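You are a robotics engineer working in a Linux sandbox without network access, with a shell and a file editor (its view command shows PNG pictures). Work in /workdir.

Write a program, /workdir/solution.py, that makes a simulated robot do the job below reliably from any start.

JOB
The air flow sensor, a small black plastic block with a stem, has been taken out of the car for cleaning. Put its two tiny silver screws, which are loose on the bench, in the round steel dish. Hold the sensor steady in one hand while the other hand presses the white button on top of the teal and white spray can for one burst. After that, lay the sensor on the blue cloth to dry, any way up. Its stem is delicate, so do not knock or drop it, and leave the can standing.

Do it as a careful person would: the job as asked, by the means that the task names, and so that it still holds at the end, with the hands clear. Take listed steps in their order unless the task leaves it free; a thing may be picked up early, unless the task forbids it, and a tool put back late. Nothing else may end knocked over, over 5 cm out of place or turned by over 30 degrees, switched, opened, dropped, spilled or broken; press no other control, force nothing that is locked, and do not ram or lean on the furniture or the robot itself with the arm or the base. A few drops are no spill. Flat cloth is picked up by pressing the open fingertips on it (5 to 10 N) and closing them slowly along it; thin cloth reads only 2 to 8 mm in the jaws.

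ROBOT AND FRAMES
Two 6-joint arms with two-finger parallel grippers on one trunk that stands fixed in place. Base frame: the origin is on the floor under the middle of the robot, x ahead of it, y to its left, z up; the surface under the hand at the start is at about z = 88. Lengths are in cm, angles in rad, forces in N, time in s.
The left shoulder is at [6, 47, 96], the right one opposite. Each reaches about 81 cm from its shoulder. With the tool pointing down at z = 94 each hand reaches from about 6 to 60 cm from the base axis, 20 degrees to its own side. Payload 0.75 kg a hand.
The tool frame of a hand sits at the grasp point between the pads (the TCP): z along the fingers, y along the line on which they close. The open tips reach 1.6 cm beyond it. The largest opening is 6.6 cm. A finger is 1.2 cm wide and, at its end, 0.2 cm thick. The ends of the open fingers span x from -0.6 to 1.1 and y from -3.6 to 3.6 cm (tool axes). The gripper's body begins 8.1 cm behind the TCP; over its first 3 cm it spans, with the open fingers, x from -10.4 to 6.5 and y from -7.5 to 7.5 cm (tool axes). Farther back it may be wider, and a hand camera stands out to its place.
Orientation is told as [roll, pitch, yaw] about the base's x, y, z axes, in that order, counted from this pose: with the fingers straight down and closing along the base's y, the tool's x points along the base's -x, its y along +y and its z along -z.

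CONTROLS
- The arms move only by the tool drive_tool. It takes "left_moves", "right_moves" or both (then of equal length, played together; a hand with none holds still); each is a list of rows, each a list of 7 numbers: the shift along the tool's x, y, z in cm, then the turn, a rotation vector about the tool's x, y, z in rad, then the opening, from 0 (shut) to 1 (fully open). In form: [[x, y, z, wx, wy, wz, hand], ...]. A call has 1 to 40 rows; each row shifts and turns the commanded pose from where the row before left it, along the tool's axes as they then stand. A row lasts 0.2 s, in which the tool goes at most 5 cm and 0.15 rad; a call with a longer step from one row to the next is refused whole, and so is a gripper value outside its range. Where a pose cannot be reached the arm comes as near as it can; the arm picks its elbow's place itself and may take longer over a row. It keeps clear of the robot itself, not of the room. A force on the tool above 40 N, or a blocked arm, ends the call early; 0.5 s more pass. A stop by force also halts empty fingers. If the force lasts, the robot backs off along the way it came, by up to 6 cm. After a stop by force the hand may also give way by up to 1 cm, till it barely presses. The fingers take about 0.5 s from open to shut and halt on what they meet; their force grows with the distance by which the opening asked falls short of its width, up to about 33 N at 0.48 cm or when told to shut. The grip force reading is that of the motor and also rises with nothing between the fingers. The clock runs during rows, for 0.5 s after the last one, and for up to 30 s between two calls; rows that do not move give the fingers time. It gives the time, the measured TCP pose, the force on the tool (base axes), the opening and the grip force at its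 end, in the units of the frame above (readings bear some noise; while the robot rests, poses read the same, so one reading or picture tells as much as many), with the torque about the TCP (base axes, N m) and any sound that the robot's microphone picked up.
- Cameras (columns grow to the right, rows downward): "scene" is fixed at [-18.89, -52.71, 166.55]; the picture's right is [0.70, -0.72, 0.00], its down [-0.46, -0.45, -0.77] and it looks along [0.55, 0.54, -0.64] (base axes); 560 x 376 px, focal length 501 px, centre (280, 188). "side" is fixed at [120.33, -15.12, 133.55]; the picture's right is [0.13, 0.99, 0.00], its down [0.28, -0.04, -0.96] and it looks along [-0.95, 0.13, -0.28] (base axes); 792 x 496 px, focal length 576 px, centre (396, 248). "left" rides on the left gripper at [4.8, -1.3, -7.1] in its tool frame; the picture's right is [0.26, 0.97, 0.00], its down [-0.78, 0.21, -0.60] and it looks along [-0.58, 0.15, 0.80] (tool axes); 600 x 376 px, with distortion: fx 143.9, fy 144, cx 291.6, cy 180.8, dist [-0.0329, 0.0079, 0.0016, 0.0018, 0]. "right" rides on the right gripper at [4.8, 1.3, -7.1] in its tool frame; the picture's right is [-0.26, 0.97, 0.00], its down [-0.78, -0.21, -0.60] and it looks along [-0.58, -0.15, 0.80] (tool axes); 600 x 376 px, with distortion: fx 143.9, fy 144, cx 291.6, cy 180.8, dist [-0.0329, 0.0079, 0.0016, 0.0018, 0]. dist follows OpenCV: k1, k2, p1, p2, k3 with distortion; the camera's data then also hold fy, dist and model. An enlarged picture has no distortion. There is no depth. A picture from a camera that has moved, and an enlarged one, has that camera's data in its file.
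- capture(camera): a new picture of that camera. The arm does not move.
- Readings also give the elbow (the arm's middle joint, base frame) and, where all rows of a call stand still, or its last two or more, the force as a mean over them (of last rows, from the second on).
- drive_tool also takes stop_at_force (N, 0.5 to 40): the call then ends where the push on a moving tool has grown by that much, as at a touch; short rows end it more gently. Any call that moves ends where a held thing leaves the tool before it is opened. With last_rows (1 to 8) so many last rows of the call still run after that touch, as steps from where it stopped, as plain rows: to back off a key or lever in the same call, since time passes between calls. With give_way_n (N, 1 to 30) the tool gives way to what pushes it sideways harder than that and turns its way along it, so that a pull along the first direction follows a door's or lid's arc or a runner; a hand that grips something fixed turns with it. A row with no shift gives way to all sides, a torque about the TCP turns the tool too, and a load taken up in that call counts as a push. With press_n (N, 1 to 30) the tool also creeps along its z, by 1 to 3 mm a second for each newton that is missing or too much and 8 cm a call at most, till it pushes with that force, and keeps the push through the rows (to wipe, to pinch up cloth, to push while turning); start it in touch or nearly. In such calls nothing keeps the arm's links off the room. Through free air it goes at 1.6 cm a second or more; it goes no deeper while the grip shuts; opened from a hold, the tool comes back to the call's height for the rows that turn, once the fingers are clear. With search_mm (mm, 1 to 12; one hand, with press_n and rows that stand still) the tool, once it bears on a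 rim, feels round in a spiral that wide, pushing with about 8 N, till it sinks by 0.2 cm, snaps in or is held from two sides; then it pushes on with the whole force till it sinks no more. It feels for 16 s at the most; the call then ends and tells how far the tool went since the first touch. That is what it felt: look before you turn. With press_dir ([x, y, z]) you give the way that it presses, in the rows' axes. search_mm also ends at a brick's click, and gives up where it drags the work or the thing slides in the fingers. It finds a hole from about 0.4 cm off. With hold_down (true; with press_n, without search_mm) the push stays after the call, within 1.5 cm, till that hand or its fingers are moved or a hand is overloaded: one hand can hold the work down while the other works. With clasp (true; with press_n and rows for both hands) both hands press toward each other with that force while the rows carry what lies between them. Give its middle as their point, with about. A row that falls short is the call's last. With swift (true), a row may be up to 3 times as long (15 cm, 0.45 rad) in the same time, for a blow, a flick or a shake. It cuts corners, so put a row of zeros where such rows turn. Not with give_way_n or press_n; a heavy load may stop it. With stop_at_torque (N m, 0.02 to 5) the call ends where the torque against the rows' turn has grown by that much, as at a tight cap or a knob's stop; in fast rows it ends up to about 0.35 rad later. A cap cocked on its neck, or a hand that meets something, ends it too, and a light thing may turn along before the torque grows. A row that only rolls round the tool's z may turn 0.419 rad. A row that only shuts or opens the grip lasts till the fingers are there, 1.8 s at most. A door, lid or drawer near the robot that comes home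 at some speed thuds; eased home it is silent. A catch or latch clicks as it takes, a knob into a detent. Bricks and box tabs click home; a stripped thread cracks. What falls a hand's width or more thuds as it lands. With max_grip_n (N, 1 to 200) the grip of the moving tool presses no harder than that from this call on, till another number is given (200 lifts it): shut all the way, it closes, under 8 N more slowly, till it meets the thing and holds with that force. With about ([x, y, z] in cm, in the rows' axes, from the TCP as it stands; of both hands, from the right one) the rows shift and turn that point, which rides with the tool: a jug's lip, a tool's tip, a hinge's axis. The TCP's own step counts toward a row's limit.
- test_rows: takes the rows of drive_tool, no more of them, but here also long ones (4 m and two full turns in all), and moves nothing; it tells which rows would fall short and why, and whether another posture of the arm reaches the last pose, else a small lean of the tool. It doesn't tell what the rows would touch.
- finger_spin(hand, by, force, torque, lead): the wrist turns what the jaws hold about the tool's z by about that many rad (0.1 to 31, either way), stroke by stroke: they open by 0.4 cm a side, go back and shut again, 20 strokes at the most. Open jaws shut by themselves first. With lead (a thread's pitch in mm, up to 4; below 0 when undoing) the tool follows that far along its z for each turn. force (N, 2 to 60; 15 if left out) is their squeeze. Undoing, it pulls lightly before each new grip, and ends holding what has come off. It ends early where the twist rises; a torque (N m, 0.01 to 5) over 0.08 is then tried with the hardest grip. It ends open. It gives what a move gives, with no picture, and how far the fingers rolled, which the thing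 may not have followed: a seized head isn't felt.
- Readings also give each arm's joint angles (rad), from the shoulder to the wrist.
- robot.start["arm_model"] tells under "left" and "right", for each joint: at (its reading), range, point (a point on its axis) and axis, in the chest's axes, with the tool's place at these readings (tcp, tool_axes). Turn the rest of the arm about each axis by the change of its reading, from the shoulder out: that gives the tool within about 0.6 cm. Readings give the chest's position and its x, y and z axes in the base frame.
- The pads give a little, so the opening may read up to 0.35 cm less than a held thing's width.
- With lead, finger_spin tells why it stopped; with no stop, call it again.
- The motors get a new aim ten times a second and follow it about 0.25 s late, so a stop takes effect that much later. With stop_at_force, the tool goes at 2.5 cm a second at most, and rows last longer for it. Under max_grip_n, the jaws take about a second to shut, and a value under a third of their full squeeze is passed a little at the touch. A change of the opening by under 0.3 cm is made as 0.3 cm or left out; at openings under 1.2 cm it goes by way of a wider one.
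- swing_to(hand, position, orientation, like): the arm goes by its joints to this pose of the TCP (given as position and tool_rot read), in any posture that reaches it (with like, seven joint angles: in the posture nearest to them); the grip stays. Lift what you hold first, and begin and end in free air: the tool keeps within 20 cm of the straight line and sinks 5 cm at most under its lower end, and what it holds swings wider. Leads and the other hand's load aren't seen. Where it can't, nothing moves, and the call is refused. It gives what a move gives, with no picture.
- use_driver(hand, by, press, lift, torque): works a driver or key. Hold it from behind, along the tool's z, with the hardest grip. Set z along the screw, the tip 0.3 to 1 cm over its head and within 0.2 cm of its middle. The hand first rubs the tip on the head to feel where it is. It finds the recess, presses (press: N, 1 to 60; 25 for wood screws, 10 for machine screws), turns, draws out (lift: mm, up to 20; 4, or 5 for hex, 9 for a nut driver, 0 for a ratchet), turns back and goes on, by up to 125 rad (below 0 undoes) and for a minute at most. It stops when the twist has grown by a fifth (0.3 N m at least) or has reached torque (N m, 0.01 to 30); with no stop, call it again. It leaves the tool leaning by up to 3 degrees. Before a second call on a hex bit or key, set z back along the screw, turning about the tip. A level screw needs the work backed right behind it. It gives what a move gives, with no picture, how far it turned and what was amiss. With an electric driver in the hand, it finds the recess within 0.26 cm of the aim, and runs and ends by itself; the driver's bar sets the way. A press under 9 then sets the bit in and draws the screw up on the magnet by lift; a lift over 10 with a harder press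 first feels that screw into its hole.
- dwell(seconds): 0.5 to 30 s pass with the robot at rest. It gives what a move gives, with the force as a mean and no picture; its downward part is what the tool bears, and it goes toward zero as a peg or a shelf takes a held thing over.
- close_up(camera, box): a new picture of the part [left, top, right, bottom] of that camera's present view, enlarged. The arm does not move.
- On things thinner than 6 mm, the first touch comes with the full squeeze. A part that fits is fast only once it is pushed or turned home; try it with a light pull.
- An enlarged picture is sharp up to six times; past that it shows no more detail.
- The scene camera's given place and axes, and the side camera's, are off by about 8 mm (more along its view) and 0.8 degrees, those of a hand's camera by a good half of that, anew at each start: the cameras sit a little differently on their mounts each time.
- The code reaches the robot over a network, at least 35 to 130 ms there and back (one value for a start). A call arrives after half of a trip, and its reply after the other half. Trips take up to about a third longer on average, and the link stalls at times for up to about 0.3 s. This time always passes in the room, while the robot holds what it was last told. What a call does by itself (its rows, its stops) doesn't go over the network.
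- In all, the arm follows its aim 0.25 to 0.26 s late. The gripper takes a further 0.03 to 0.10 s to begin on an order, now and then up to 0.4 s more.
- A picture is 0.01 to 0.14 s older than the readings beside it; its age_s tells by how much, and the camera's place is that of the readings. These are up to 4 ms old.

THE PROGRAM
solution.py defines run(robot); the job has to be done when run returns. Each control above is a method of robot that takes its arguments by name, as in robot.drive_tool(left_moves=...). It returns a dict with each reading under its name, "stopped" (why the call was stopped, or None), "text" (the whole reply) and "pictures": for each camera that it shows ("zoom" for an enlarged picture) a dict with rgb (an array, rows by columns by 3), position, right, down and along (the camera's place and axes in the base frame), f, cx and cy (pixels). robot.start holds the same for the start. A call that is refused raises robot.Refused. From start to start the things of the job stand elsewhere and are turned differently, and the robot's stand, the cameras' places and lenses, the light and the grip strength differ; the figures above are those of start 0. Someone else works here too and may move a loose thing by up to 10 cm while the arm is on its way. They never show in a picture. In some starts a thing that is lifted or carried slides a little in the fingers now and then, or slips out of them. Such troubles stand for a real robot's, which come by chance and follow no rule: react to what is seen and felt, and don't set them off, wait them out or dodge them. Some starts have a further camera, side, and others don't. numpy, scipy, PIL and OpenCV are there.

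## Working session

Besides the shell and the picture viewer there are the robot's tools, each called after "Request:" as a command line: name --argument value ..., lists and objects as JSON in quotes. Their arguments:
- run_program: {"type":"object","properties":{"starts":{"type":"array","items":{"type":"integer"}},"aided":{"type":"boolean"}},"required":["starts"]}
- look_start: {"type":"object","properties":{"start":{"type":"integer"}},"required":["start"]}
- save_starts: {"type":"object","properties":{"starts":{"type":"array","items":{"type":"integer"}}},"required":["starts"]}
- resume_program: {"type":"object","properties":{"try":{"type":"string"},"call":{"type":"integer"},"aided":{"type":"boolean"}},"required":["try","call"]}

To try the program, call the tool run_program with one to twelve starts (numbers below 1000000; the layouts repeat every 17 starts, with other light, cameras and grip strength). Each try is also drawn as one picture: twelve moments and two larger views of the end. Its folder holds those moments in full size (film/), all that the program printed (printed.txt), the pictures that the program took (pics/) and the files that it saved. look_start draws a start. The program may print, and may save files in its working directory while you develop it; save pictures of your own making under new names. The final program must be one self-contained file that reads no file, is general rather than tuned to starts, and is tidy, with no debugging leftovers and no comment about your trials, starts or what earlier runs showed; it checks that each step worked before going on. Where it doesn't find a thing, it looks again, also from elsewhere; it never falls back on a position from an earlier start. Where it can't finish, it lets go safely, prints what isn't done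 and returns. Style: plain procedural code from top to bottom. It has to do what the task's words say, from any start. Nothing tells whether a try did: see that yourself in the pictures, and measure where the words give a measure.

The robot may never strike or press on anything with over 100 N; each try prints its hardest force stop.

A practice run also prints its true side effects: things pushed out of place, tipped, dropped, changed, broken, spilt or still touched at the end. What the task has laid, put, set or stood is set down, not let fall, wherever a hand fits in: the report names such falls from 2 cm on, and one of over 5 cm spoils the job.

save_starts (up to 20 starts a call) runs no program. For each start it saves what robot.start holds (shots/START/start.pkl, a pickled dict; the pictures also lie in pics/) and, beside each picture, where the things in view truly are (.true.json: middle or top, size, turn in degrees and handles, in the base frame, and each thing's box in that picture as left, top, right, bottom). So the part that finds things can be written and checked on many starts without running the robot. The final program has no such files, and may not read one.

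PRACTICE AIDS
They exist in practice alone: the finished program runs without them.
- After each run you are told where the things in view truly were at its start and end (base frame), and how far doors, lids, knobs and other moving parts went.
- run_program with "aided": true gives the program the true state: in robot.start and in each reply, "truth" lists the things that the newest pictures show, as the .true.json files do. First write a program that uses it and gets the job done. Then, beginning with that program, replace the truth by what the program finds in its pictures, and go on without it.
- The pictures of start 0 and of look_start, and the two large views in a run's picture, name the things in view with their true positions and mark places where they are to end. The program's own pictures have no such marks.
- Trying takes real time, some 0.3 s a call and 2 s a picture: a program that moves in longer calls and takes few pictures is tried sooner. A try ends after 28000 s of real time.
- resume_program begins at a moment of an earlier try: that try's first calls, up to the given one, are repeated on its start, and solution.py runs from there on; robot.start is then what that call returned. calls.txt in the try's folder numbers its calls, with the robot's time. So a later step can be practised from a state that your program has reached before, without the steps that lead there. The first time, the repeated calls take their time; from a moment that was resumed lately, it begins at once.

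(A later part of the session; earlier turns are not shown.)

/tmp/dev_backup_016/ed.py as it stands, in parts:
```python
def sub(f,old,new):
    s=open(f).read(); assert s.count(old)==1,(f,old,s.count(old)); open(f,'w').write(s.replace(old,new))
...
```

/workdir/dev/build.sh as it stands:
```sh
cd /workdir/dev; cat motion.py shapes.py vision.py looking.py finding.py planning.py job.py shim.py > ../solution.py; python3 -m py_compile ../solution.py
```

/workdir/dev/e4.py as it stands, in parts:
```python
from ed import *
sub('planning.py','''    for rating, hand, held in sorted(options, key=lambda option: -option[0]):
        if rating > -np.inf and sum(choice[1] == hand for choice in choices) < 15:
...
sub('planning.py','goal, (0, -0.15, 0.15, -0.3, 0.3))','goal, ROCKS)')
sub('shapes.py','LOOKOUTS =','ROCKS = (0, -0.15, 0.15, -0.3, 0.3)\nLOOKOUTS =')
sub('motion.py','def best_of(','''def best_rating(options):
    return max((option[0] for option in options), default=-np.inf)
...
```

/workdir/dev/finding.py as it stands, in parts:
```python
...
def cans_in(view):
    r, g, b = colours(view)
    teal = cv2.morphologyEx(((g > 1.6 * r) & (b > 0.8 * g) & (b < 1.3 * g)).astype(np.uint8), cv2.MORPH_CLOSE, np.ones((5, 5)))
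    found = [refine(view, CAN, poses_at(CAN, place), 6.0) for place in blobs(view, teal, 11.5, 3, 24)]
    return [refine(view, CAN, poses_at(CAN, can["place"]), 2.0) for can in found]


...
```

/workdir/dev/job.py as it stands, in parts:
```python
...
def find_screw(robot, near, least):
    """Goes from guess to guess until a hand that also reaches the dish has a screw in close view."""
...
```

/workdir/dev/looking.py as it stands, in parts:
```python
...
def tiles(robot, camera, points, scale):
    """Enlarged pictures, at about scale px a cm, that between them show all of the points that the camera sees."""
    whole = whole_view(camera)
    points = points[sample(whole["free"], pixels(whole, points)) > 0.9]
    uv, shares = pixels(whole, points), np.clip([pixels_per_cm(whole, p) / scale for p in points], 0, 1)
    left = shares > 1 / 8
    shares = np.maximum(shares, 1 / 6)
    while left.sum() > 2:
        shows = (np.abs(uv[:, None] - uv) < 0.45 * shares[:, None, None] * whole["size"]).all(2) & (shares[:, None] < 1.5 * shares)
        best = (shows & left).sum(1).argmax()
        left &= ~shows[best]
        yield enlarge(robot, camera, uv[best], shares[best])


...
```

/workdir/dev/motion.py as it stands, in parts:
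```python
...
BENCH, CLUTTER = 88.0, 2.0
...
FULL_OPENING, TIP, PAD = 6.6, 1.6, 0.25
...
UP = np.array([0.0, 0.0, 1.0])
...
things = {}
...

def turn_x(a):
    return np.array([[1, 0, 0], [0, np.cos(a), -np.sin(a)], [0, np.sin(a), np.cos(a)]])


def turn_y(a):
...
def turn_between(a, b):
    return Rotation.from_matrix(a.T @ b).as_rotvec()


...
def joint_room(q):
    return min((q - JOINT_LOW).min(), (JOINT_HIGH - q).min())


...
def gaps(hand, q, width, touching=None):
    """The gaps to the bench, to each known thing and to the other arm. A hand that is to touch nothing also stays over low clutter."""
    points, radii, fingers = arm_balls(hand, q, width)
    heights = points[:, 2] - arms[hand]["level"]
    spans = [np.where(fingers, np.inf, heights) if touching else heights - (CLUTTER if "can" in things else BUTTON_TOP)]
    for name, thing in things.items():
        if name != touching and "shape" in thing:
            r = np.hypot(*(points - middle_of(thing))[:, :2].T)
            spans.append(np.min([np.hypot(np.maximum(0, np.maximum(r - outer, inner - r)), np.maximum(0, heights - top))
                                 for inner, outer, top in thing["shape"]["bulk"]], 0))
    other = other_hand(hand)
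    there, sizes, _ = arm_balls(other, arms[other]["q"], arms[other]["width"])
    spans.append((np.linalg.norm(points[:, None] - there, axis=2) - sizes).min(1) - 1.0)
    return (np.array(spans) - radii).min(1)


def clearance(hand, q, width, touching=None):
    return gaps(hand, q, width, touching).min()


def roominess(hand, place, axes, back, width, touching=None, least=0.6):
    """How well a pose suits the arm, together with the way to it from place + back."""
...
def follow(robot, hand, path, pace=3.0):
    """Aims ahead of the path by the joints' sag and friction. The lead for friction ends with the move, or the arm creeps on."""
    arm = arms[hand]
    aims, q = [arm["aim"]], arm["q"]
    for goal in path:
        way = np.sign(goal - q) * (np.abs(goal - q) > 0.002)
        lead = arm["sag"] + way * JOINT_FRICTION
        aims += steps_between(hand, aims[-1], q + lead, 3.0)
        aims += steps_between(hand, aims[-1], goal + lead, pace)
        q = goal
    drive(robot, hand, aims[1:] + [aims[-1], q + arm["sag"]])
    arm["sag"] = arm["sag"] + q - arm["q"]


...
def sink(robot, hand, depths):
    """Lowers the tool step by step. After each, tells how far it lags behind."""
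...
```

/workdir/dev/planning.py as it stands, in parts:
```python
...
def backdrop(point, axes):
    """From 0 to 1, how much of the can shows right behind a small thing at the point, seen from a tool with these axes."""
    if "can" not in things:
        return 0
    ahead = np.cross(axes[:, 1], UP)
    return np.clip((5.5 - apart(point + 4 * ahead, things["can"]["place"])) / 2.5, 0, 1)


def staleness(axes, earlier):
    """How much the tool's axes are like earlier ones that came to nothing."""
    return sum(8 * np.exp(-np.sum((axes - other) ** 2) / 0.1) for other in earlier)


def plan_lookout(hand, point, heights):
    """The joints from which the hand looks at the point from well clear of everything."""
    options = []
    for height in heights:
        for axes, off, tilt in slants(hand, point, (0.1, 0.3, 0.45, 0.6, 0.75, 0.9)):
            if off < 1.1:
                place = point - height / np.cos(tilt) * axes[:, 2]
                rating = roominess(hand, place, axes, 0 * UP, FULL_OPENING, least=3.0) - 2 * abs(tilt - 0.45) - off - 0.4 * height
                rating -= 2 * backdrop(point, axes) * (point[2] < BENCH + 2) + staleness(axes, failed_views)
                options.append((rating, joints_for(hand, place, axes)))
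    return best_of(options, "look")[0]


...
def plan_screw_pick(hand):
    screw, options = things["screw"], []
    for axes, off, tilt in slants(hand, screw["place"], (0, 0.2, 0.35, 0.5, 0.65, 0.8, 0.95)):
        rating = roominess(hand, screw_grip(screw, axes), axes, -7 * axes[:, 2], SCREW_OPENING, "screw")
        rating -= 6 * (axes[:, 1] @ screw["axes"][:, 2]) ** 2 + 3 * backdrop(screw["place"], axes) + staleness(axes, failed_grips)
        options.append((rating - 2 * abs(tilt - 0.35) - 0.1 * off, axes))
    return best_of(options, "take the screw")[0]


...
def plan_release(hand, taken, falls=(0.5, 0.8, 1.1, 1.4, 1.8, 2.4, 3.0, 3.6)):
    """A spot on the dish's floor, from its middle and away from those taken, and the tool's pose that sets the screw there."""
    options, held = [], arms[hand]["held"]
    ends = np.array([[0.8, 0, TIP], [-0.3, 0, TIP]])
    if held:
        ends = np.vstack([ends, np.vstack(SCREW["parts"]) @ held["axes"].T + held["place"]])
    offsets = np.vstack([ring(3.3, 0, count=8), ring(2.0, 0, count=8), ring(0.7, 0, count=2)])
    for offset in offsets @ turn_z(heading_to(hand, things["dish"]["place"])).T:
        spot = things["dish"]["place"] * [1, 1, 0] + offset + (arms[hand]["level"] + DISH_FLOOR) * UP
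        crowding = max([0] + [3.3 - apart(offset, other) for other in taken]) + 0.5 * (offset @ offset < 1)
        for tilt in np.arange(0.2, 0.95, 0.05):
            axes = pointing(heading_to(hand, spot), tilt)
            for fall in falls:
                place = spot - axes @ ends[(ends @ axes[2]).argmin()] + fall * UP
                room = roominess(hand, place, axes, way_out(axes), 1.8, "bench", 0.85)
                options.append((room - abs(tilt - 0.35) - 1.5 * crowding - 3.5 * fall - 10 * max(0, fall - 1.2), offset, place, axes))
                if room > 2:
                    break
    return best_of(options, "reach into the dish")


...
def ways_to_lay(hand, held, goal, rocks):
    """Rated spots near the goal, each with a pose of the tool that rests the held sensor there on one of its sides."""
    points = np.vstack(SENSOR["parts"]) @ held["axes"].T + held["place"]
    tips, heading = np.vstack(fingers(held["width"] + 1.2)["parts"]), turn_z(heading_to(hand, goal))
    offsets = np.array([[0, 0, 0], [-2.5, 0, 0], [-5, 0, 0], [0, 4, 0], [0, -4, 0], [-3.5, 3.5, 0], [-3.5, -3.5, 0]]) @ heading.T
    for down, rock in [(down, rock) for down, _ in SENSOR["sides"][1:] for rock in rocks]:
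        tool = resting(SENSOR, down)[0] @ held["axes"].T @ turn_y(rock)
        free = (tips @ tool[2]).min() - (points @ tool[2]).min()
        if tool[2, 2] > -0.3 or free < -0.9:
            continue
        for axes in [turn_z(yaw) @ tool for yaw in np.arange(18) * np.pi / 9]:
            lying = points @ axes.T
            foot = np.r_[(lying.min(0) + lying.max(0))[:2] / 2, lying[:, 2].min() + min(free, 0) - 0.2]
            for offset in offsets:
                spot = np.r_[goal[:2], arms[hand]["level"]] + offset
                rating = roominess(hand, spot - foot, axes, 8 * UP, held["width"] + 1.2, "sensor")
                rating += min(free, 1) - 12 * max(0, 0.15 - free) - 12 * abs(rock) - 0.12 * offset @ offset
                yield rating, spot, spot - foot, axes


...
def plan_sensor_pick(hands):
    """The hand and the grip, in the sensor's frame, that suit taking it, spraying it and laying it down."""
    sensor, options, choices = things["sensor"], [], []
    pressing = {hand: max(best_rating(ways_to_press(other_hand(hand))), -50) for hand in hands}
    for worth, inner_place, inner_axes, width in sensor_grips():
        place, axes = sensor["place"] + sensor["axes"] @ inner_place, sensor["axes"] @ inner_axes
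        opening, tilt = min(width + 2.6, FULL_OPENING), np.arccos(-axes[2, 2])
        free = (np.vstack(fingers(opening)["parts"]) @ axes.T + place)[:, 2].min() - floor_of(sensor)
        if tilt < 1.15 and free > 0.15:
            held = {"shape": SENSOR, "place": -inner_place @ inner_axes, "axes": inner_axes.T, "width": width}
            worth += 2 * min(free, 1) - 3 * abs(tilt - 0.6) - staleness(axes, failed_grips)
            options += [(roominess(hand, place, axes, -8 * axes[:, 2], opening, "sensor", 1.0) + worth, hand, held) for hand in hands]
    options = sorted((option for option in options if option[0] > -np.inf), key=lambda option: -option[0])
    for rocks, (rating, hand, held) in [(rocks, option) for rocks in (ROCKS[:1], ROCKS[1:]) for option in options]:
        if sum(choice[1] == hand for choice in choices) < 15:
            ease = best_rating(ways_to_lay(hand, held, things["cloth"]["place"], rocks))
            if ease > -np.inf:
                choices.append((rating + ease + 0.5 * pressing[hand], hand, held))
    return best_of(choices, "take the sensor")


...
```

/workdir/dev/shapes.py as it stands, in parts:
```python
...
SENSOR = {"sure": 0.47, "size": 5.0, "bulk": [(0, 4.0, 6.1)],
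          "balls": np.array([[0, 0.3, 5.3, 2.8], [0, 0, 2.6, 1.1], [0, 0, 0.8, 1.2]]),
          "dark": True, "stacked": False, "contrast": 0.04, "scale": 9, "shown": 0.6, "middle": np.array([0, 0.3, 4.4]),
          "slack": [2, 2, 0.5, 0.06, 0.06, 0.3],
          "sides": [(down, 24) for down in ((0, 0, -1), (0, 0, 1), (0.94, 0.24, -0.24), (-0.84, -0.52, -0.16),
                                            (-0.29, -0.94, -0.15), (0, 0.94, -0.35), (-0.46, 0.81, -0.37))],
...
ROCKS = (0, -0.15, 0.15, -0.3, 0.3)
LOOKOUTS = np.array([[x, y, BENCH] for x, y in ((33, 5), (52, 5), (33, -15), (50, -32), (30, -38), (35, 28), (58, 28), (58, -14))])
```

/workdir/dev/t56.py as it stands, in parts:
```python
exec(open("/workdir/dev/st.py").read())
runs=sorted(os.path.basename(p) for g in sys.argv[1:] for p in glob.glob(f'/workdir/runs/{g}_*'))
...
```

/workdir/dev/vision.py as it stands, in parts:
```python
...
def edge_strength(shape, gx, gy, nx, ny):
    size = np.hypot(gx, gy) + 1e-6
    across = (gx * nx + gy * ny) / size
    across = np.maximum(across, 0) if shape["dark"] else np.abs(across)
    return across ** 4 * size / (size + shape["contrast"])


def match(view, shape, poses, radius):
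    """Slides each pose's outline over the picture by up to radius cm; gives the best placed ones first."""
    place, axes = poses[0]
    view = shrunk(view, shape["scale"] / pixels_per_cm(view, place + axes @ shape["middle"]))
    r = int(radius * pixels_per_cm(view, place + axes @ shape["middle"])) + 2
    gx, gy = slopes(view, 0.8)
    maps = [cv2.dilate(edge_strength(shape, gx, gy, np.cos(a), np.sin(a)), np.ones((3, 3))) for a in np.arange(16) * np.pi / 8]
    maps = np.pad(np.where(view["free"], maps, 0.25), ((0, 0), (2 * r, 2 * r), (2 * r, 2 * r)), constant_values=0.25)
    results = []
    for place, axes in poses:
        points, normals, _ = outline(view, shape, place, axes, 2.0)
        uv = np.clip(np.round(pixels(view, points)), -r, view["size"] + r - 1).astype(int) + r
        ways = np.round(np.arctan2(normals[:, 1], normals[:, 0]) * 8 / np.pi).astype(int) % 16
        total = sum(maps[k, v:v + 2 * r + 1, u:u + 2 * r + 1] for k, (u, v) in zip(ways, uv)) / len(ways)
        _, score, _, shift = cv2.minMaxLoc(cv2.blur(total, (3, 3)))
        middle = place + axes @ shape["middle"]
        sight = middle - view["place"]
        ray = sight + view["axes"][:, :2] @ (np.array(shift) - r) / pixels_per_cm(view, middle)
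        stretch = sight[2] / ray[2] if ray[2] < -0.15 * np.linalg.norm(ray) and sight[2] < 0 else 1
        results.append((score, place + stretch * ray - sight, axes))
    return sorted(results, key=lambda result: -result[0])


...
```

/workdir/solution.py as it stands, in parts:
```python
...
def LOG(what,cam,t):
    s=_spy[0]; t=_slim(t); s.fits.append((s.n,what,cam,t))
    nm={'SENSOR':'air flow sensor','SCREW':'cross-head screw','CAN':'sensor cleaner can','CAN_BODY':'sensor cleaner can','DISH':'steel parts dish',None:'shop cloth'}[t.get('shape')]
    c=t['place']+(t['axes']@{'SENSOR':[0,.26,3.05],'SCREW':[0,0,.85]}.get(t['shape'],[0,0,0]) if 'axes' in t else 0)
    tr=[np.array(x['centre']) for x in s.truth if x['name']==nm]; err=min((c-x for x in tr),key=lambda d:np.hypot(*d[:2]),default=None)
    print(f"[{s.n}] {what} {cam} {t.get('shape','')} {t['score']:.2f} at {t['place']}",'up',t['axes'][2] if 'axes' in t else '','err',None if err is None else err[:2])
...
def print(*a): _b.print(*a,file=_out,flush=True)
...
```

```bash
cd /workdir/dev && cat job.py
```

```text
def forget_failures():
    failed_grips.clear()
    failed_views.clear()


def park_free_hands(robot):
    for hand in HANDS:
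        if not arms[hand]["held"]:
            park(robot, hand)


def look_from_above(robot, hands, point, heights):
    hand = min(hands, key=lambda hand: apart(point, shoulder(hand)) + 25 * bool(arms[hand]["held"]))
    if not arms[other_hand(hand)]["held"]:
        park(robot, other_hand(hand))
    travel(robot, hand, plan_lookout(hand, point, heights))
    return hand


def stations(robot, near):
    """Brings one camera after another to bear, with the points that it is to show: fixed cameras first, then the hands."""
    park_free_hands(robot)
    points = bench_points(4)
    yield from [(camera, points) for camera in fixed_cameras()]
    for spot in sorted(LOOKOUTS, key=lambda spot: apart(spot, near)):
        try:
            hand = look_from_above(robot, HANDS, spot, (26,))
        except Setback:
            continue
        yield hand, points[np.linalg.norm(points - spot, axis=1) < 22]


def look_closely(robot, camera, thing, radius):
    found = refit(look(robot, camera, middle_of(thing), thing["shape"]["size"] + radius), thing, radius)
    found["score"] -= 0.04 * max(0, apart(middle_of(found), middle_of(thing)) - 2 * radius - 1)
    LOG('fit', camera, found)
    return found


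def track(robot, hand, name, radius):
    """Places the thing afresh, and with it the height at which this arm meets the bench. Where views stay poor, less will do."""
    found = look_closely(robot, hand, things[name], radius)
    if not is_clear(found, -0.04 * min(len(failed_views), 4)):
        failed_views.append(arms[hand]["axes"])
        raise Setback(f"the {name} is not where it was seen")
    things[name] = found
    arms[hand]["level"] = np.clip(floor_of(found), BENCH - 0.5, BENCH + 1.5)


def search_view(robot, camera, name):
    """The likeliest place of the thing anywhere in the camera's view."""
    detect = {"can": cans_in, "dish": dishes_in, "cloth": cloths_in, "sensor": sensors_in}[name]
    view = enlarge(robot, camera, cameras[camera]["size"] * [0.5, 0.25], 0.7 if camera in HANDS else 1)
    found = [look_closely(robot, camera, thing, 1.5) if "shape" in thing and thing["score"] > 0.35 else thing
             for thing in sorted(detect(view), key=score_of, reverse=True)[:3]]
    return max(found, key=score_of, default={"score": 0})


def is_clear(thing, margin):
    return thing["score"] > thing.get("shape", DISH)["sure"] + margin


def find(robot, name):
    """Looks from one place after another. A doubtful match has to wait for other views."""
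    best = {"score": 0}
    for count, (camera, _) in enumerate(stations(robot, things.get(name, {"place": LOOKOUTS[0]})["place"])):
        best = max(best, search_view(robot, camera, name), key=score_of)
        if is_clear(best, max(0.14 - 0.04 * count, 0)):
            things[name] = best
            LOG('found '+name, camera, best)
            return
    raise Setback(f"the {name} was not found")


def inspect(robot, hands, name):
    """Has one of the hands place the thing from near by, and tells which. If the thing has gone, it is looked for again."""
    for _ in range(3):
        hand = look_from_above(robot, hands, middle_of(things[name]), (12, 17, 23))
        if works(track, robot, hand, name, 4.5):
            return hand
        found = search_view(robot, hand, name)
        if is_clear(found, 0.1):
            things[name] = found
        else:
            find(robot, name)
    raise Setback(f"the {name} does not show from near by")


def mind_can(robot, hand):
    """Places the can afresh if the hand works next to it. The fingers may hide much of it, so only a small change is believed."""
    can = things["can"]
    if apart(can["place"], arms[hand]["place"]) < 16:
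        found = look_closely(robot, hand, {**can, "shape": CAN_BODY}, 3.0)
        if is_clear(found, 0) and apart(found["place"], can["place"]) < 3.2 and abs(found["place"][2] - BENCH) < 1.2:
            things["can"] = {**found, "shape": CAN}


def recheck_can(robot):
    """Takes the fixed cameras' word for it if they show the can far from where it is thought to stand."""
    seen = [search_view(robot, camera, "can") for camera in fixed_cameras()] if "can" in things else []
    seen = [can for can in seen if is_clear(can, 0.08)]
    if seen and all(apart(can["place"], things["can"]["place"]) > 5.5 for can in seen):
        things["can"] = max(seen, key=score_of)


def close_in(robot, hand, name, pose, width, within):
    """Goes along the tool's axis to the pose, which is worked out from a new picture at every stop."""
    arm = arms[hand]
    for attempt in range(8):
        track(robot, hand, name, 1.5 if attempt else 3.2)
        place, axes = pose()
        off = (place - arm["place"]) @ axes
        if (np.abs(off) < np.multiply(within, max(1, attempt / 3.5))).all():
            return
        if off[2] > 2:
            mind_can(robot, hand)
        goal = joints_for(hand, place, axes)
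        if np.linalg.norm(turn_between(arm["axes"], axes)) > 0.35 or joint_room(goal) < -0.1 or clearance(hand, goal, width, name) < 0.2:
            raise Setback(f"the way to the {name} has to be planned anew")
        back = 3.5 if off[2] > 5 or np.hypot(*off[:2]) > 0.8 else 0.0
        reach(robot, hand, place - back * axes[:, 2], axes, 1.2 if back else 0.7, 0.3 if back else 0.15)
    raise Setback(f"the hand did not settle at the {name}")


def touch_down(robot, hand, depth, rise):
    """Lowers the tool until it bears on something, then takes the push off and rises a little."""
    touched = any(lag > 0.35 for lag in sink(robot, hand, np.arange(0.25, depth, 0.25)))
    shift(robot, hand, rise * UP)
    if not touched:
        raise Setback(f"the {hand} hand did not touch down")


def take(robot, hand, name, widths, force):
    """Shuts the fingers in one go, which leaves the thing no time to topple, and lifts it a little."""
    arm, thing = arms[hand], things[name]
    set_fingers(robot, hand, 0, max_grip_n=force)
    if not widths[0] < arm["width"] < widths[1]:
        raise Setback(f"the fingers did not get the {name}")
    arm["held"] = {"shape": thing["shape"], "width": arm["width"], "axes": arm["axes"].T @ thing["axes"],
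                   "place": (thing["place"] - arm["place"]) @ arm["axes"], "source": (arm["place"], arm["axes"])}
    del things[name]
    shift(robot, hand, 2 * UP, 0.7)
    shift(robot, hand, way_out(arm["axes"]))
    check_grip(hand)
    forget_failures()


def let_go(robot, hand, width, way):
    """Opens the fingers slowly and draws the hand away."""
    set_fingers(robot, hand, min(width, FULL_OPENING), 4)
    arms[hand]["held"] = None
    shift(robot, hand, way, 1.0)
    set_fingers(robot, hand, FULL_OPENING)


def check_grip(hand):
    arm = arms[hand]
    if not arm["held"] or arm["width"] < 0.4 * arm["held"]["width"]:
        arm["held"] = None
        raise Setback(f"the {hand} hand has lost its load")


def back_off(robot):
    """Takes both hands up and away from whatever they were at; empty ones open."""
    for hand, arm in arms.items():
        if "came from" in arm:
            works(drive, robot, hand, steps_between(hand, arm["aim"], arm.pop("came from"), 1.5))
        if arm["held"]:
            works(drive, robot, hand, [arm["aim"]] * 4)
            works(check_grip, hand)
        if not arm["held"] and arm["opening"] < 0.2:
            works(set_fingers, robot, hand, min(max(arm["width"] + 1.5, 2.0), FULL_OPENING), 5)
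        if clearance(hand, arm["q"], arm["width"]) < 3:
            works(shift, robot, hand, way_out(arm["axes"]))
        if not arm["held"] and arm["opening"] < 0.99:
            works(set_fingers, robot, hand, FULL_OPENING)


def holder():
    return next((hand for hand in HANDS if arms[hand]["held"]), None)


def screw_guesses(robot, near):
    """Likely screws: the good ones as each camera's pictures come in, then the doubtful ones."""
    doubtful = []
    for camera, points in stations(robot, near):
        found = [screw for view in tiles(robot, camera, points, 14) for screw in screws_in(view)]
        doubtful += [screw for screw in found if screw["score"] > 0.4]
        yield from sorted((screw for screw in found if screw["score"] > 0.62), key=score_of, reverse=True)
    yield from sorted(doubtful, key=score_of, reverse=True)[:25]


def confirm_screw(robot, hands, guess, least):
    """Has a hand look at the guess from near by."""
    things.pop("other screw", None)
    things["screw"] = guess
    hands = [hand for hand in hands if works(plan_screw_pick, hand)] or hands
    hand = look_from_above(robot, hands, guess["place"], (11, 17, 26))
    mind_can(robot, hand)
    view, spot = look(robot, hand, guess["place"], 7.5), np.r_[middle_of(guess)[:2], BENCH]
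    found = screws_in(view) + screws_near(view, spot + np.vstack([ring(3.0, 0, count=6), 0 * UP]), 2.0)
    found = [screw for screw in distinct(found, 0.45) if not in_dish(screw["place"]) and not behind_can(view, screw["place"])]
    found = distinct([look_closely(robot, hand, screw, 0.7) for screw in found[:3]], least)
    if not found:
        raise Setback("that was no screw")
    things.update(zip(("screw", "other screw"), found))
    return hand


def find_screw(robot, near, least):
    """Goes from guess to guess until a hand that also reaches the dish has a screw in close view."""
    park_free_hands(robot)
    hands, passed = dish_hands(), []
    for guess in screw_guesses(robot, near):
        if all(apart(guess["place"], place) > 3 for place in passed):
            LOG('guess', '', guess)
            try:
                return confirm_screw(robot, hands, guess, least)
            except Setback:
                passed.append(things.pop("screw")["place"])
    raise Setback("no screw was found")


def pick_screw(robot, hand):
    axes = plan_screw_pick(hand)
    failed_grips.append(axes)
    travel(robot, hand, joints_for(hand, screw_grip(things["screw"], axes) - 7 * axes[:, 2], axes))
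    set_fingers(robot, hand, SCREW_OPENING)
    close_in(robot, hand, "screw", lambda: (screw_grip(things["screw"], axes), axes), SCREW_OPENING, [0.25, 0.15, 0.3])
    if abs(things["screw"]["axes"][2, 2]) < 0.7:
        touch_down(robot, hand, 2.1, 0)
    take(robot, hand, "screw", (0.1, 1.0), 200)


def release_screw(robot, hand, taken):
    """Sets the screw down in the dish. Gives the spot, from the dish's middle."""
    inspect(robot, [hand], "dish")
    _, place, axes = plan_release(hand, taken)
    travel(robot, hand, joints_for(hand, place + way_out(axes), axes))
    track(robot, hand, "dish", 3.0)
    spot, place, axes = plan_release(hand, taken)
    for share in (0.5, 0):
        reach(robot, hand, place + share * way_out(axes), axes, 0.7 + share, 0.3)
    check_grip(hand)
    let_go(robot, hand, 1.8, way_out(axes))
    forget_failures()
    return spot


def screws_in_dish(robot, hand, wanted):
    """Where screws show in the dish, from its middle. If they are too few, the hand and then the fixed cameras look again."""
    cells = np.vstack([ring(4.6, DISH_FLOOR, count=12), ring(1.7, DISH_FLOOR, count=4)])
    best = []
    for count, camera in enumerate([hand, hand] + fixed_cameras()):
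        if count == 1:
            look_from_above(robot, [hand], things["dish"]["place"], (17, 26))
        if camera != hand:
            park(robot, hand)
        dish = look_closely(robot, camera, things["dish"], 2.5)
        if is_clear(dish, 0):
            view = look(robot, camera, dish["place"] + DISH_FLOOR * UP, 6.5)
            found = distinct(screws_near(view, dish["place"] + cells @ dish["axes"].T, 1.5), 0.38)[:4]
            if found:
                found.append(screw_beside(view, found[0]))
            found = distinct([look_closely(robot, camera, screw, 0.6) for screw in found], 0.53)
            best = max(best, [middle_of(screw) - dish["place"] for screw in found], key=len)
        if len(best) >= wanted:
            break
    return best


def stow_screws(robot):
    """Carries screws over until two have been set down and either two show in the dish or none is left on the bench."""
    released, seen, searches = [], [], 0
    for _ in range(12):
        try:
            if not holder():
                searches += 1
                hand = find_screw(robot, things.pop("screw", {"place": LOOKOUTS[0]})["place"], 0.62 if searches == 1 else 0.53)
                searches = 0
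                pick_screw(robot, hand)
            hand = holder()
            released.append(release_screw(robot, hand, seen if len(seen) >= len(released) else seen + released))
            seen = screws_in_dish(robot, hand, min(len(released), 2))
            print('in dish', len(seen))
        except Setback as setback:
            recover(robot, setback)
        if searches >= 2 or len(released) >= 2 and (len(seen) >= 2 or searches):
            break
    things.pop("other screw", None)
    if holder():
        raise Setback("a screw could not be brought into the dish")
    if len(seen) < 2 and len(released) < 2:
        raise Setback(f"only {len(released)} of the screws could be found and taken")
    if len(seen) < 2:
        print("Both screws were set down in the dish, but not both could be made out there.")


def see_held_sensor(robot, hand):
    """Notes how the sensor now sits in the fingers."""
    check_grip(hand)
    arm, held = arms[hand], arms[hand]["held"]
    shape = {**SENSOR, "slack": [0.4, 0.4, 0.4, 0.25, 0.25, 0.25], "shown": 0.4, "middle": -held["place"] @ held["axes"]}
    place, axes = arm["place"] + arm["axes"] @ held["place"], arm["axes"] @ held["axes"]
    view = look(robot, hand, place + axes @ SENSOR["middle"], 5.5)
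    turned = [turn_by(angle * arm["axes"][:, 1]) for angle in (0, -0.15, 0.15, -0.3, 0.3, -0.5, 0.5, -0.7, 0.7)]
    found = refine(view, shape, [(arm["place"] + turn @ (place - arm["place"]), turn @ axes) for turn in turned], 0.5, 4)
    LOG('held', hand, dict(found, shape=SENSOR))
    if found["score"] > 0.5:
        held.update(place=(found["place"] - arm["place"]) @ arm["axes"], axes=arm["axes"].T @ found["axes"])


def find_sensor(robot):
    """Brings the hand that is best placed to take the sensor over it, and tells which."""
    find(robot, "sensor")
    try:
        hands = [plan_sensor_pick(HANDS)[0]]
    except Setback:
        hands = HANDS
    return inspect(robot, hands, "sensor")


def pick_sensor(robot, hand):
    mind_can(robot, hand)
    _, grip = plan_sensor_pick([hand])
    opening = min(grip["width"] + 2.6, FULL_OPENING)

    def pose():
        axes = things["sensor"]["axes"] @ grip["axes"].T
        return things["sensor"]["place"] - axes @ grip["place"], axes

    place, axes = pose()
    failed_grips.append(axes)
    travel(robot, hand, joints_for(hand, place - 8 * axes[:, 2], axes))
    set_fingers(robot, hand, opening)
    close_in(robot, hand, "sensor", pose, opening, [0.2, 0.2, 0.25])
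    take(robot, hand, "sensor", (grip["width"] - 0.7, grip["width"] + 0.7), 25)
    see_held_sensor(robot, hand)


def nozzle_way(robot, hand):
    """The way that the red nozzle faces. If the hand does not see it, it faces away."""
    can = things["can"]
    centre, ways = can["place"] + can["axes"] @ (NOZZLE_HEIGHT * UP), ring(1, 0, count=72)
    view = look(robot, hand, centre, 2.5)
    toward = (view["place"] - centre) * [1, 1, 0] / apart(view["place"], centre)
    ways = ways[ways @ toward > 0.25]
    r, g, b = colours(view)
    redness = np.max([sample(r / g, pixels(view, centre + 0.8 * ways + z * UP)) for z in (-0.15, 0, 0.15)], 0) - 1.35
    way = np.maximum(redness, 0) @ ways if redness.max() > 0 else -toward
    print('nozzle', way / np.linalg.norm(way), redness.max())
    return way / np.linalg.norm(way)


def press_button(robot, hand):
    """Presses down to the click and one step past it, and comes straight back up. Gives up if the finger slides."""
    arm = arms[hand]
    start, aims = arm["place"], [arm["aim"]]
    for lag in sink(robot, hand, np.r_[0.5:2.0:0.5, 2.0:14.0:1.0]):
        aims.append(arm["aim"])
        print('press', arm["place"] - start, round(lag, 2), arm["clicked"])
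        if arm["clicked"] or apart(arm["place"], start) > 0.8 or start[2] - arm["place"][2] > 2.4:
            break
    further = [2 * aims[-1] - aims[-2]] * 2 if arm["clicked"] else []
    drive(robot, hand, further + aims[::-2] + aims[:1])


def spray(robot):
    if not holder():
        pick_sensor(robot, find_sensor(robot))
    holding, hand = holder(), other_hand(holder())
    if apart(arms[holding]["place"], shoulder(hand)) < apart(things["can"]["place"], shoulder(hand)) + 3:
        park(robot, holding)
    inspect(robot, [hand], "can")
    axes = plan_press(hand)
    failed_grips.append(axes)
    travel(robot, hand, joints_for(hand, button_pose(axes) + way_from_button(axes), axes))
    track(robot, hand, "can", 3.0)
    nozzle = nozzle_way(robot, hand)
    reach(robot, hand, button_pose(axes) + 1.5 * UP - 1.5 * axes[:, 2], axes, 1.0, 0.3)
    see_held_sensor(robot, holding)
    presenting = plan_presenting(holding, nozzle)
    travel(robot, holding, joints_for(holding, *presenting))
    reach(robot, holding, *presenting, 1.0, 0.3)
    track(robot, hand, "can", 1.5)
    set_fingers(robot, hand, 0)
    reach(robot, hand, button_pose(axes) + 0.9 * UP, axes, 0.7, 0.15)
    check_grip(holding)
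    arms[hand]["clicked"] = False
    works(press_button, robot, hand)
    works(shift, robot, hand, way_out(axes))
    if not arms[hand]["clicked"]:
        raise Setback("the button did not click")
    forget_failures()


def off_cloth(robot, hand, spot, radius):
    """How far, and which way, the spot is to move for the hand to see cloth all round it."""
    view, offsets = look(robot, hand, spot, radius + 2), ring(radius, 0, count=60)
    around = pixels(view, spot * [1, 1, 0] + arms[hand]["level"] * UP + offsets)
    cloth = is_blue(view)
    patches = cv2.findContours(cloth, cv2.RETR_EXTERNAL, cv2.CHAIN_APPROX_SIMPLE)[0]
    if patches:
        cv2.fillConvexPoly(cloth, cv2.convexHull(max(patches, key=cv2.contourArea)), 1)
    seen = (sample(view["free"], around) > 0.9) & (sample(view["rgb"].max(2), around) > 90)
    blue = sample(cloth, around) > 0.5
    print('blue', seen.sum(), blue[seen].mean())
    if not blue.any() and sample(glare(view), around[seen]).sum() > 25:
        return 0 * UP
    if (seen & blue).sum() < 10:
        raise Setback("the cloth does not show under the sensor")
    return 0 * UP if blue[seen].mean() > 0.85 else -0.5 * offsets[seen & ~blue].mean(0)


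def sensor_on_cloth(robot, hand):
    try:
        return not off_cloth(robot, hand, things["sensor"]["place"] + things["sensor"]["axes"] @ [0, 0, 3], 3.5).any()
    except Setback:
        return False


def set_sensor_down(robot, hand, place, axes):
    arm = arms[hand]
    reach(robot, hand, place + 2.2 * UP, axes, 0.7, 0.3)
    check_grip(hand)
    touch_down(robot, hand, 4.8, 0.15)
    print('touch', arm["place"] - place)
    held = arm["held"]
    things["sensor"] = {"shape": SENSOR, "place": arm["place"] + arm["axes"] @ held["place"], "axes": arm["axes"] @ held["axes"]}
    let_go(robot, hand, held["width"] + 1.4, UP - 8 * arm["axes"][:, 2])


def lay_sensor(robot):
    if not holder():
        hand = find_sensor(robot)
        if sensor_on_cloth(robot, hand):
            return
        pick_sensor(robot, hand)
    hand = holder()
    park(robot, other_hand(hand))
    recheck_can(robot)
    find(robot, "cloth")
    for height in (8, 3.5, 3.5, 3.5):
        see_held_sensor(robot, hand)
        spot, place, axes = plan_lay(hand, things["cloth"]["place"])
        travel(robot, hand, joints_for(hand, place + height * UP, axes))
        mind_can(robot, hand)
        correction = off_cloth(robot, hand, spot, 4.5)
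        things["cloth"]["place"] += correction
        if height < 8 and not correction.any():
            break
    set_sensor_down(robot, hand, place, axes)
    track(robot, hand, "sensor", 2.0)
    if not sensor_on_cloth(robot, hand):
        raise Setback("the sensor does not lie on the cloth")


def put_back(robot):
    """Sets whatever a hand still holds down where it came from."""
    hand = holder()
    if not hand:
        return
    held = arms[hand]["held"]
    place, axes = held["source"]
    if held["shape"] is SENSOR:
        _, place, axes = plan_lay(hand, place)
    travel(robot, hand, joints_for(hand, place + 6 * UP, axes))
    if held["shape"] is SENSOR:
        set_sensor_down(robot, hand, place, axes)
    else:
        reach(robot, hand, place + 0.3 * UP, axes, 0.7, 0.3)
        let_go(robot, hand, 1.8, way_out(axes))


def survey(robot):
    """Checks both hand cameras against their fingers, finds what stands on the bench, and has both hands place the can."""
    unsure = [hand for hand in HANDS if not measure_mount(robot, hand)]
    for name in ("can", "dish", "cloth"):
        find(robot, name)
    works(find, robot, "sensor")
    for hand in unsure:
        for spot in sorted(LOOKOUTS, key=lambda spot: apart(spot, shoulder(hand)))[:4]:
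            if works(look_from_above, robot, [hand], spot, (11, 17)) and measure_mount(robot, hand):
                break
    screw_hand = min(HANDS, key=lambda hand: apart(things["dish"]["place"], shoulder(hand)))
    for hand in (other_hand(screw_hand), screw_hand):
        if works(inspect, robot, [hand], "can"):
            arms[hand]["can"] = things["can"]["place"]
    inspect(robot, [screw_hand], "dish")


def check_can_stands(robot):
    if not any(is_clear(search_view(robot, camera, "can"), 0) for camera in fixed_cameras()):
        raise Setback("the can does not show upright")


def withdraw(robot):
    back_off(robot)
    for hand in HANDS:
        park(robot, hand)


def recover(robot, setback):
    print(f"Setback: {setback}.")
    back_off(robot)
    works(recheck_can, robot)


def persist(robot, step, tries):
    """Tries a step until it works. Tells whether it did."""
    for _ in range(tries):
        try:
            step(robot)
            return True
        except Setback as setback:
            recover(robot, setback)
    return False


def run(robot):
    things.clear()
    forget_failures()
    wake_arms(robot)
    wake_cameras(robot)
    to_do = ["putting the screws in the dish", "spraying the sensor", "laying the sensor on the cloth"]
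    if persist(robot, survey, 2) and persist(robot, stow_screws, 1):
        to_do.pop(0)
        if persist(robot, spray, 8):
            to_do.pop(0)
        if (len(to_do) == 1 or holder()) and persist(robot, lay_sensor, 5):
            to_do.pop()
    if not persist(robot, put_back, 3):
        to_do.append("letting go safely")
    if not persist(robot, withdraw, 3):
        to_do.append("taking the hands clear")
    if not persist(robot, check_can_stands, 2):
        to_do.append("making sure that the can still stands")
    print(f"Not done: {', '.join(to_do)}." if to_do else "The job is done.")
```

```bash
cd /workdir/dev && cat shim.py ed.py
```

```text
import pickle as _pickle, time as _time, traceback as _tb
class _Spy:
    def __init__(s,r): s.r=r; s.start=r.start; s.Refused=r.Refused; s.log=[]; s.n=0; s.fits=[]; s.t=0; s.truth=r.start.get('truth',[])
    def __getattr__(s,k):
        f=getattr(s.r,k)
        def g(**a):
            r=f(**a); s.n+=1; s.t=r.get('time_s',s.t)
            if 'truth' in r: s.truth=r['truth']
            e={x:y for x,y in r.items() if x!='pictures'}; e['call']=(k,a); e['n']=s.n; e['tag']=TAG[0]
            e['stack']=[x.name for x in _tb.extract_stack() if x.filename==_tb.extract_stack()[-1].filename][2:-1]
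            e['pictures']={c:dict(p) for c,p in r.get('pictures',{}).items()}
            e['arms']={h:{k:(_slim(v) if k=='held' else v) for k,v in d.items()} for h,d in arms.items()}; e['things']={n:_slim(t) for n,t in things.items()}
            hd=[l for l in r.get('text','').split('\n') if 'heard' in l]
            if hd or r.get('stopped'): print(f'  [{s.n}] t={s.t}',hd,r.get('stopped'),'>'.join(e['stack']))
            if hd and 'click' in hd[0]:
                T={t['name']:np.array(t['centre']) for t in s.truth}
                if 'air flow sensor' in T and 'sensor cleaner can' in T: print('off',(T['air flow sensor']-T['sensor cleaner can']-[0,0,9.3]).round(1))
            s.log.append(e); return r
        return g
TAG=['']; _spy=[None]
def _kind(sh): return next((n for n in ('SENSOR','SCREW','CAN','DISH','CAN_BODY') if globals()[n]['parts'] is sh['parts']),None)
def _slim(t): return t and {k:(_kind(v) if k=='shape' else v) for k,v in t.items()}
def LOG(what,cam,t):
    s=_spy[0]; t=_slim(t); s.fits.append((s.n,what,cam,t))
    nm={'SENSOR':'air flow sensor','SCREW':'cross-head screw','CAN':'sensor cleaner can','CAN_BODY':'sensor cleaner can','DISH':'steel parts dish',None:'shop cloth'}[t.get('shape')]
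    c=t['place']+(t['axes']@{'SENSOR':[0,.26,3.05],'SCREW':[0,0,.85]}.get(t['shape'],[0,0,0]) if 'axes' in t else 0)
    tr=[np.array(x['centre']) for x in s.truth if x['name']==nm]; err=min((c-x for x in tr),key=lambda d:np.hypot(*d[:2]),default=None)
    print(f"[{s.n}] {what} {cam} {t.get('shape','')} {t['score']:.2f} at {t['place']}",'up',t['axes'][2] if 'axes' in t else '','err',None if err is None else err[:2])
_run=run
_out=open('dbg.txt','w')
import builtins as _b
def print(*a): _b.print(*a,file=_out,flush=True)
def run(robot):
    np.set_printoptions(precision=2,suppress=True,linewidth=200)
    spy=_spy[0]=_Spy(robot); t0=_time.process_time()
    try: _run(spy)
    except Exception as e: print(_tb.format_exc()); _b.print('EXC',repr(e))
    finally:
        print('END calls',spy.n,'time',spy.t,'cpu',round(_time.process_time()-t0))
        _pickle.dump({'start':robot.start,'log':spy.log,'fits':spy.fits},open('log.pkl','wb'))
def sub(f,old,new):
    s=open(f).read(); assert s.count(old)==1,(f,old,s.count(old)); open(f,'w').write(s.replace(old,new))
def fn(f,name,new):
    import re
    s=open(f).read(); a=s.index('def '+name+'('); m=re.search(r'\n\n\n(?=\S)',s[a:]); b=a+m.start()+1 if m else len(s)
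    if not new: s=s[:a]+s[b+2:]
    else: s=s[:a]+new.strip('\n')+'\n'+s[b:]
    open(f,'w').write(s)
```

```bash
cd /workdir/dev && mkdir -p bak24 && cp motion.py shapes.py vision.py looking.py finding.py planning.py job.py bak24/ && cat > e24.py <<'EOF'
from ed import *
sub('motion.py','''    """The gaps to the bench, to each known thing and to the other arm. A hand that is to touch nothing also stays over low clutter."""''',
'''    """The gaps to the bench, to each known thing and to the other arm.
    A hand that is to touch nothing also stays over low clutter."""''')
sub('motion.py','''    """Aims ahead of the path by the joints' sag and friction. The lead for friction ends with the move, or the arm creeps on."""''',
'''    """Aims ahead of the path by the joints' sag and friction.
    The lead for friction ends with the move, so that the arm does not creep on."""''')
sub('shapes.py','''LOOKOUTS = np.array([[x, y, BENCH] for x, y in ((33, 5), (52, 5), (33, -15), (50, -32), (30, -38), (35, 28), (58, 28), (58, -14))])''',
'''LOOKOUTS = np.array([[x, y, BENCH] for x, y in ((33, 5), (52, 5), (33, -15), (50, -32),
                                                (30, -38), (35, 28), (58, 28), (58, -14))])''')
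sub('vision.py','''    maps = [cv2.dilate(edge_strength(shape, gx, gy, np.cos(a), np.sin(a)), np.ones((3, 3))) for a in np.arange(16) * np.pi / 8]''',
'''    maps = [cv2.dilate(edge_strength(shape, gx, gy, np.cos(a), np.sin(a)), np.ones((3, 3)))
            for a in np.arange(16) * np.pi / 8]''')
sub('looking.py','''        shows = (np.abs(uv[:, None] - uv) < 0.45 * shares[:, None, None] * whole["size"]).all(2) & (shares[:, None] < 1.5 * shares)
''','''        shows = (np.abs(uv[:, None] - uv) < 0.45 * shares[:, None, None] * whole["size"]).all(2)
        shows &= shares[:, None] < 1.5 * shares
''')
sub('finding.py','''    teal = cv2.morphologyEx(((g > 1.6 * r) & (b > 0.8 * g) & (b < 1.3 * g)).astype(np.uint8), cv2.MORPH_CLOSE, np.ones((5, 5)))
''','''    teal = (g > 1.6 * r) & (b > 0.8 * g) & (b < 1.3 * g)
    teal = cv2.morphologyEx(teal.astype(np.uint8), cv2.MORPH_CLOSE, np.ones((5, 5)))
''')
sub('planning.py','''                rating = roominess(hand, place, axes, 0 * UP, FULL_OPENING, least=3.0) - 2 * abs(tilt - 0.45) - off - 0.4 * height
''','''                rating = roominess(hand, place, axes, 0 * UP, FULL_OPENING, least=3.0)
                rating -= 2 * abs(tilt - 0.45) + off + 0.4 * height
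''')
sub('planning.py','''        rating -= 6 * (axes[:, 1] @ screw["axes"][:, 2]) ** 2 + 3 * backdrop(screw["place"], axes) + staleness(axes, failed_grips)
''','''        rating -= 6 * (axes[:, 1] @ screw["axes"][:, 2]) ** 2 + 3 * backdrop(screw["place"], axes)
        rating -= staleness(axes, failed_grips)
''')
sub('planning.py','''    """A spot on the dish's floor, from its middle and away from those taken, and the tool's pose that sets the screw there."""''',
'''    """A spot on the dish's floor, counted from its middle and away from those taken,
    and the tool's pose that sets the screw there."""''')
sub('planning.py','''                options.append((room - abs(tilt - 0.35) - 1.5 * crowding - 3.5 * fall - 10 * max(0, fall - 1.2), offset, place, axes))
''','''                cost = abs(tilt - 0.35) + 1.5 * crowding + 3.5 * fall + 10 * max(0, fall - 1.2)
                options.append((room - cost, offset, place, axes))
''')
sub('planning.py','''    offsets = np.array([[0, 0, 0], [-2.5, 0, 0], [-5, 0, 0], [0, 4, 0], [0, -4, 0], [-3.5, 3.5, 0], [-3.5, -3.5, 0]]) @ heading.T
''','''    offsets = [heading @ [x, y, 0] for x, y in ((0, 0), (-2.5, 0), (-5, 0), (0, 4), (0, -4), (-3.5, 3.5), (-3.5, -3.5))]
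''')
sub('planning.py','''            options += [(roominess(hand, place, axes, -8 * axes[:, 2], opening, "sensor", 1.0) + worth, hand, held) for hand in hands]
''','''            options += [(roominess(hand, place, axes, -8 * axes[:, 2], opening, "sensor", 1.0) + worth, hand, held)
                        for hand in hands]
''')
sub('job.py','''    """Places the thing afresh, and with it the height at which this arm meets the bench. Where views stay poor, less will do."""''',
'''    """Places the thing afresh, and with it the height at which this arm meets the bench.
    Where one view after another is poor, a weaker match will do."""''')
sub('job.py','''    """Places the can afresh if the hand works next to it. The fingers may hide much of it, so only a small change is believed."""''',
'''    """Places the can afresh if the hand works next to it.
    The fingers may hide much of it, so only a small change is believed."""''')
sub('job.py','''        if np.linalg.norm(turn_between(arm["axes"], axes)) > 0.35 or joint_room(goal) < -0.1 or clearance(hand, goal, width, name) < 0.2:
''','''        turned = np.linalg.norm(turn_between(arm["axes"], axes))
        if turned > 0.35 or joint_room(goal) < -0.1 or clearance(hand, goal, width, name) < 0.2:
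''')
sub('job.py','''                hand = find_screw(robot, things.pop("screw", {"place": LOOKOUTS[0]})["place"], 0.62 if searches == 1 else 0.53)
''','''                near = things.pop("screw", {"place": LOOKOUTS[0]})["place"]
                hand = find_screw(robot, near, 0.62 if searches == 1 else 0.53)
''')
sub('job.py','''    things["sensor"] = {"shape": SENSOR, "place": arm["place"] + arm["axes"] @ held["place"], "axes": arm["axes"] @ held["axes"]}
''','''    things["sensor"] = {"shape": SENSOR, "place": arm["place"] + arm["axes"] @ held["place"],
                        "axes": arm["axes"] @ held["axes"]}
''')
EOF
python3 e24.py
cat > final.py <<'EOF'
import re, ast, sys
DOC='''"""Puts the two screws in the dish, gives the air flow sensor one burst from the can, and lays it on the cloth.

Things are found by fitting the outlines of their shapes to enlarged pictures, first from the fixed cameras and then
from the hand that is to work on them. Each step is checked; after a setback the hands back off and look again.
Lengths are in cm and angles in rad. A pose is a place and a matrix of axes, both in the base frame.
"""
'''
SECTIONS=[('motion.py',None),('shapes.py','The shapes of the things, as convex parts in their own frames'),
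          ('vision.py','Fitting outlines to pictures'),('looking.py','The cameras'),('finding.py','Finding things in a view'),
          ('planning.py','Choosing poses'),('job.py','The job')]
out=DOC
for f,title in SECTIONS:
    s=open('/workdir/dev/'+f).read()
    s=''.join(l for l in s.splitlines(True) if not re.match(r"\s*(LOG\(|print\(')",l))
    s=s.strip('\n')+'\n'
    if title: out+='\n\n# ---- '+title+' ----\n\n'
    out+=s
def rep(a,b):
    global out
    assert out.count(a)==1,a
    out=out.replace(a,b)
rep('for lag in sink(robot, hand, np.r_','for _ in sink(robot, hand, np.r_')
rep('\n\n\ndef turn_x(','\n\n\n# ---- The arms: geometry, clearance and motion ----\n\ndef turn_x(')
ast.parse(out)
open(sys.argv[1] if len(sys.argv)>1 else '/workdir/solution.py','w').write(out)
# leftovers
tree=ast.parse(out)
loads=[n.id for n in ast.walk(tree) if isinstance(n,ast.Name) and isinstance(n.ctx,ast.Load)]
top=set()
for n in tree.body:
    if isinstance(n,(ast.FunctionDef,ast.ClassDef)): top.add(n.name)
    elif isinstance(n,ast.Assign): top|={m.id for t in n.targets for m in ast.walk(t) if isinstance(m,ast.Name)}
    elif isinstance(n,(ast.Import,ast.ImportFrom)): top|={a.asname or a.name for a in n.names}
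print('unused top:',sorted(t for t in top if t not in loads))
import builtins
for n in tree.body:
    if isinstance(n,ast.FunctionDef):
        st={m.id for m in ast.walk(n) if isinstance(m,ast.Name) and isinstance(m.ctx,ast.Store)}|{a.arg for m in ast.walk(n) if isinstance(m,(ast.FunctionDef,ast.Lambda)) for a in m.args.args+[x for x in (m.args.vararg,m.args.kwarg) if x]}|{m.name for m in ast.walk(n) if isinstance(m,(ast.FunctionDef,ast.ExceptHandler)) and m is not n and m.name}
        ld={m.id for m in ast.walk(n) if isinstance(m,ast.Name) and isinstance(m.ctx,ast.Load)}
        if st-ld-{'_'}: print('unused in',n.name,st-ld-{'_'})
        un=ld-st-top-set(dir(builtins))
        if un: print('undefined in',n.name,un)
        sh=st&top
        if sh: print('shadows in',n.name,sh)
print('lines',out.count('\n'),'longest',max(map(len,out.splitlines())), 'single quotes', [l for l in out.splitlines() if re.search(r"(^|[ (\[,])'\w",l)])
EOF
python3 final.py; grep -n "print(\|LOG" ../solution.py
```

```text
unused top: ['run', 'turn_x']
shadows in gaps {'fingers'}
shadows in steps_between {'shift'}
shadows in match {'shift'}
unused in plan_presenting {'off'}
unused in nozzle_way {'b'}
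lines 1559 longest 126 single quotes ['            raise Setback(f"the {hand} arm was stopped: {reply[\'stopped\']}")']
1321:        print("Both screws were set down in the dish, but not both could be made out there.")
1525:    print(f"Setback: {setback}.")
1559:    print(f"Not done: {', '.join(to_do)}." if to_do else "The job is done.")
```

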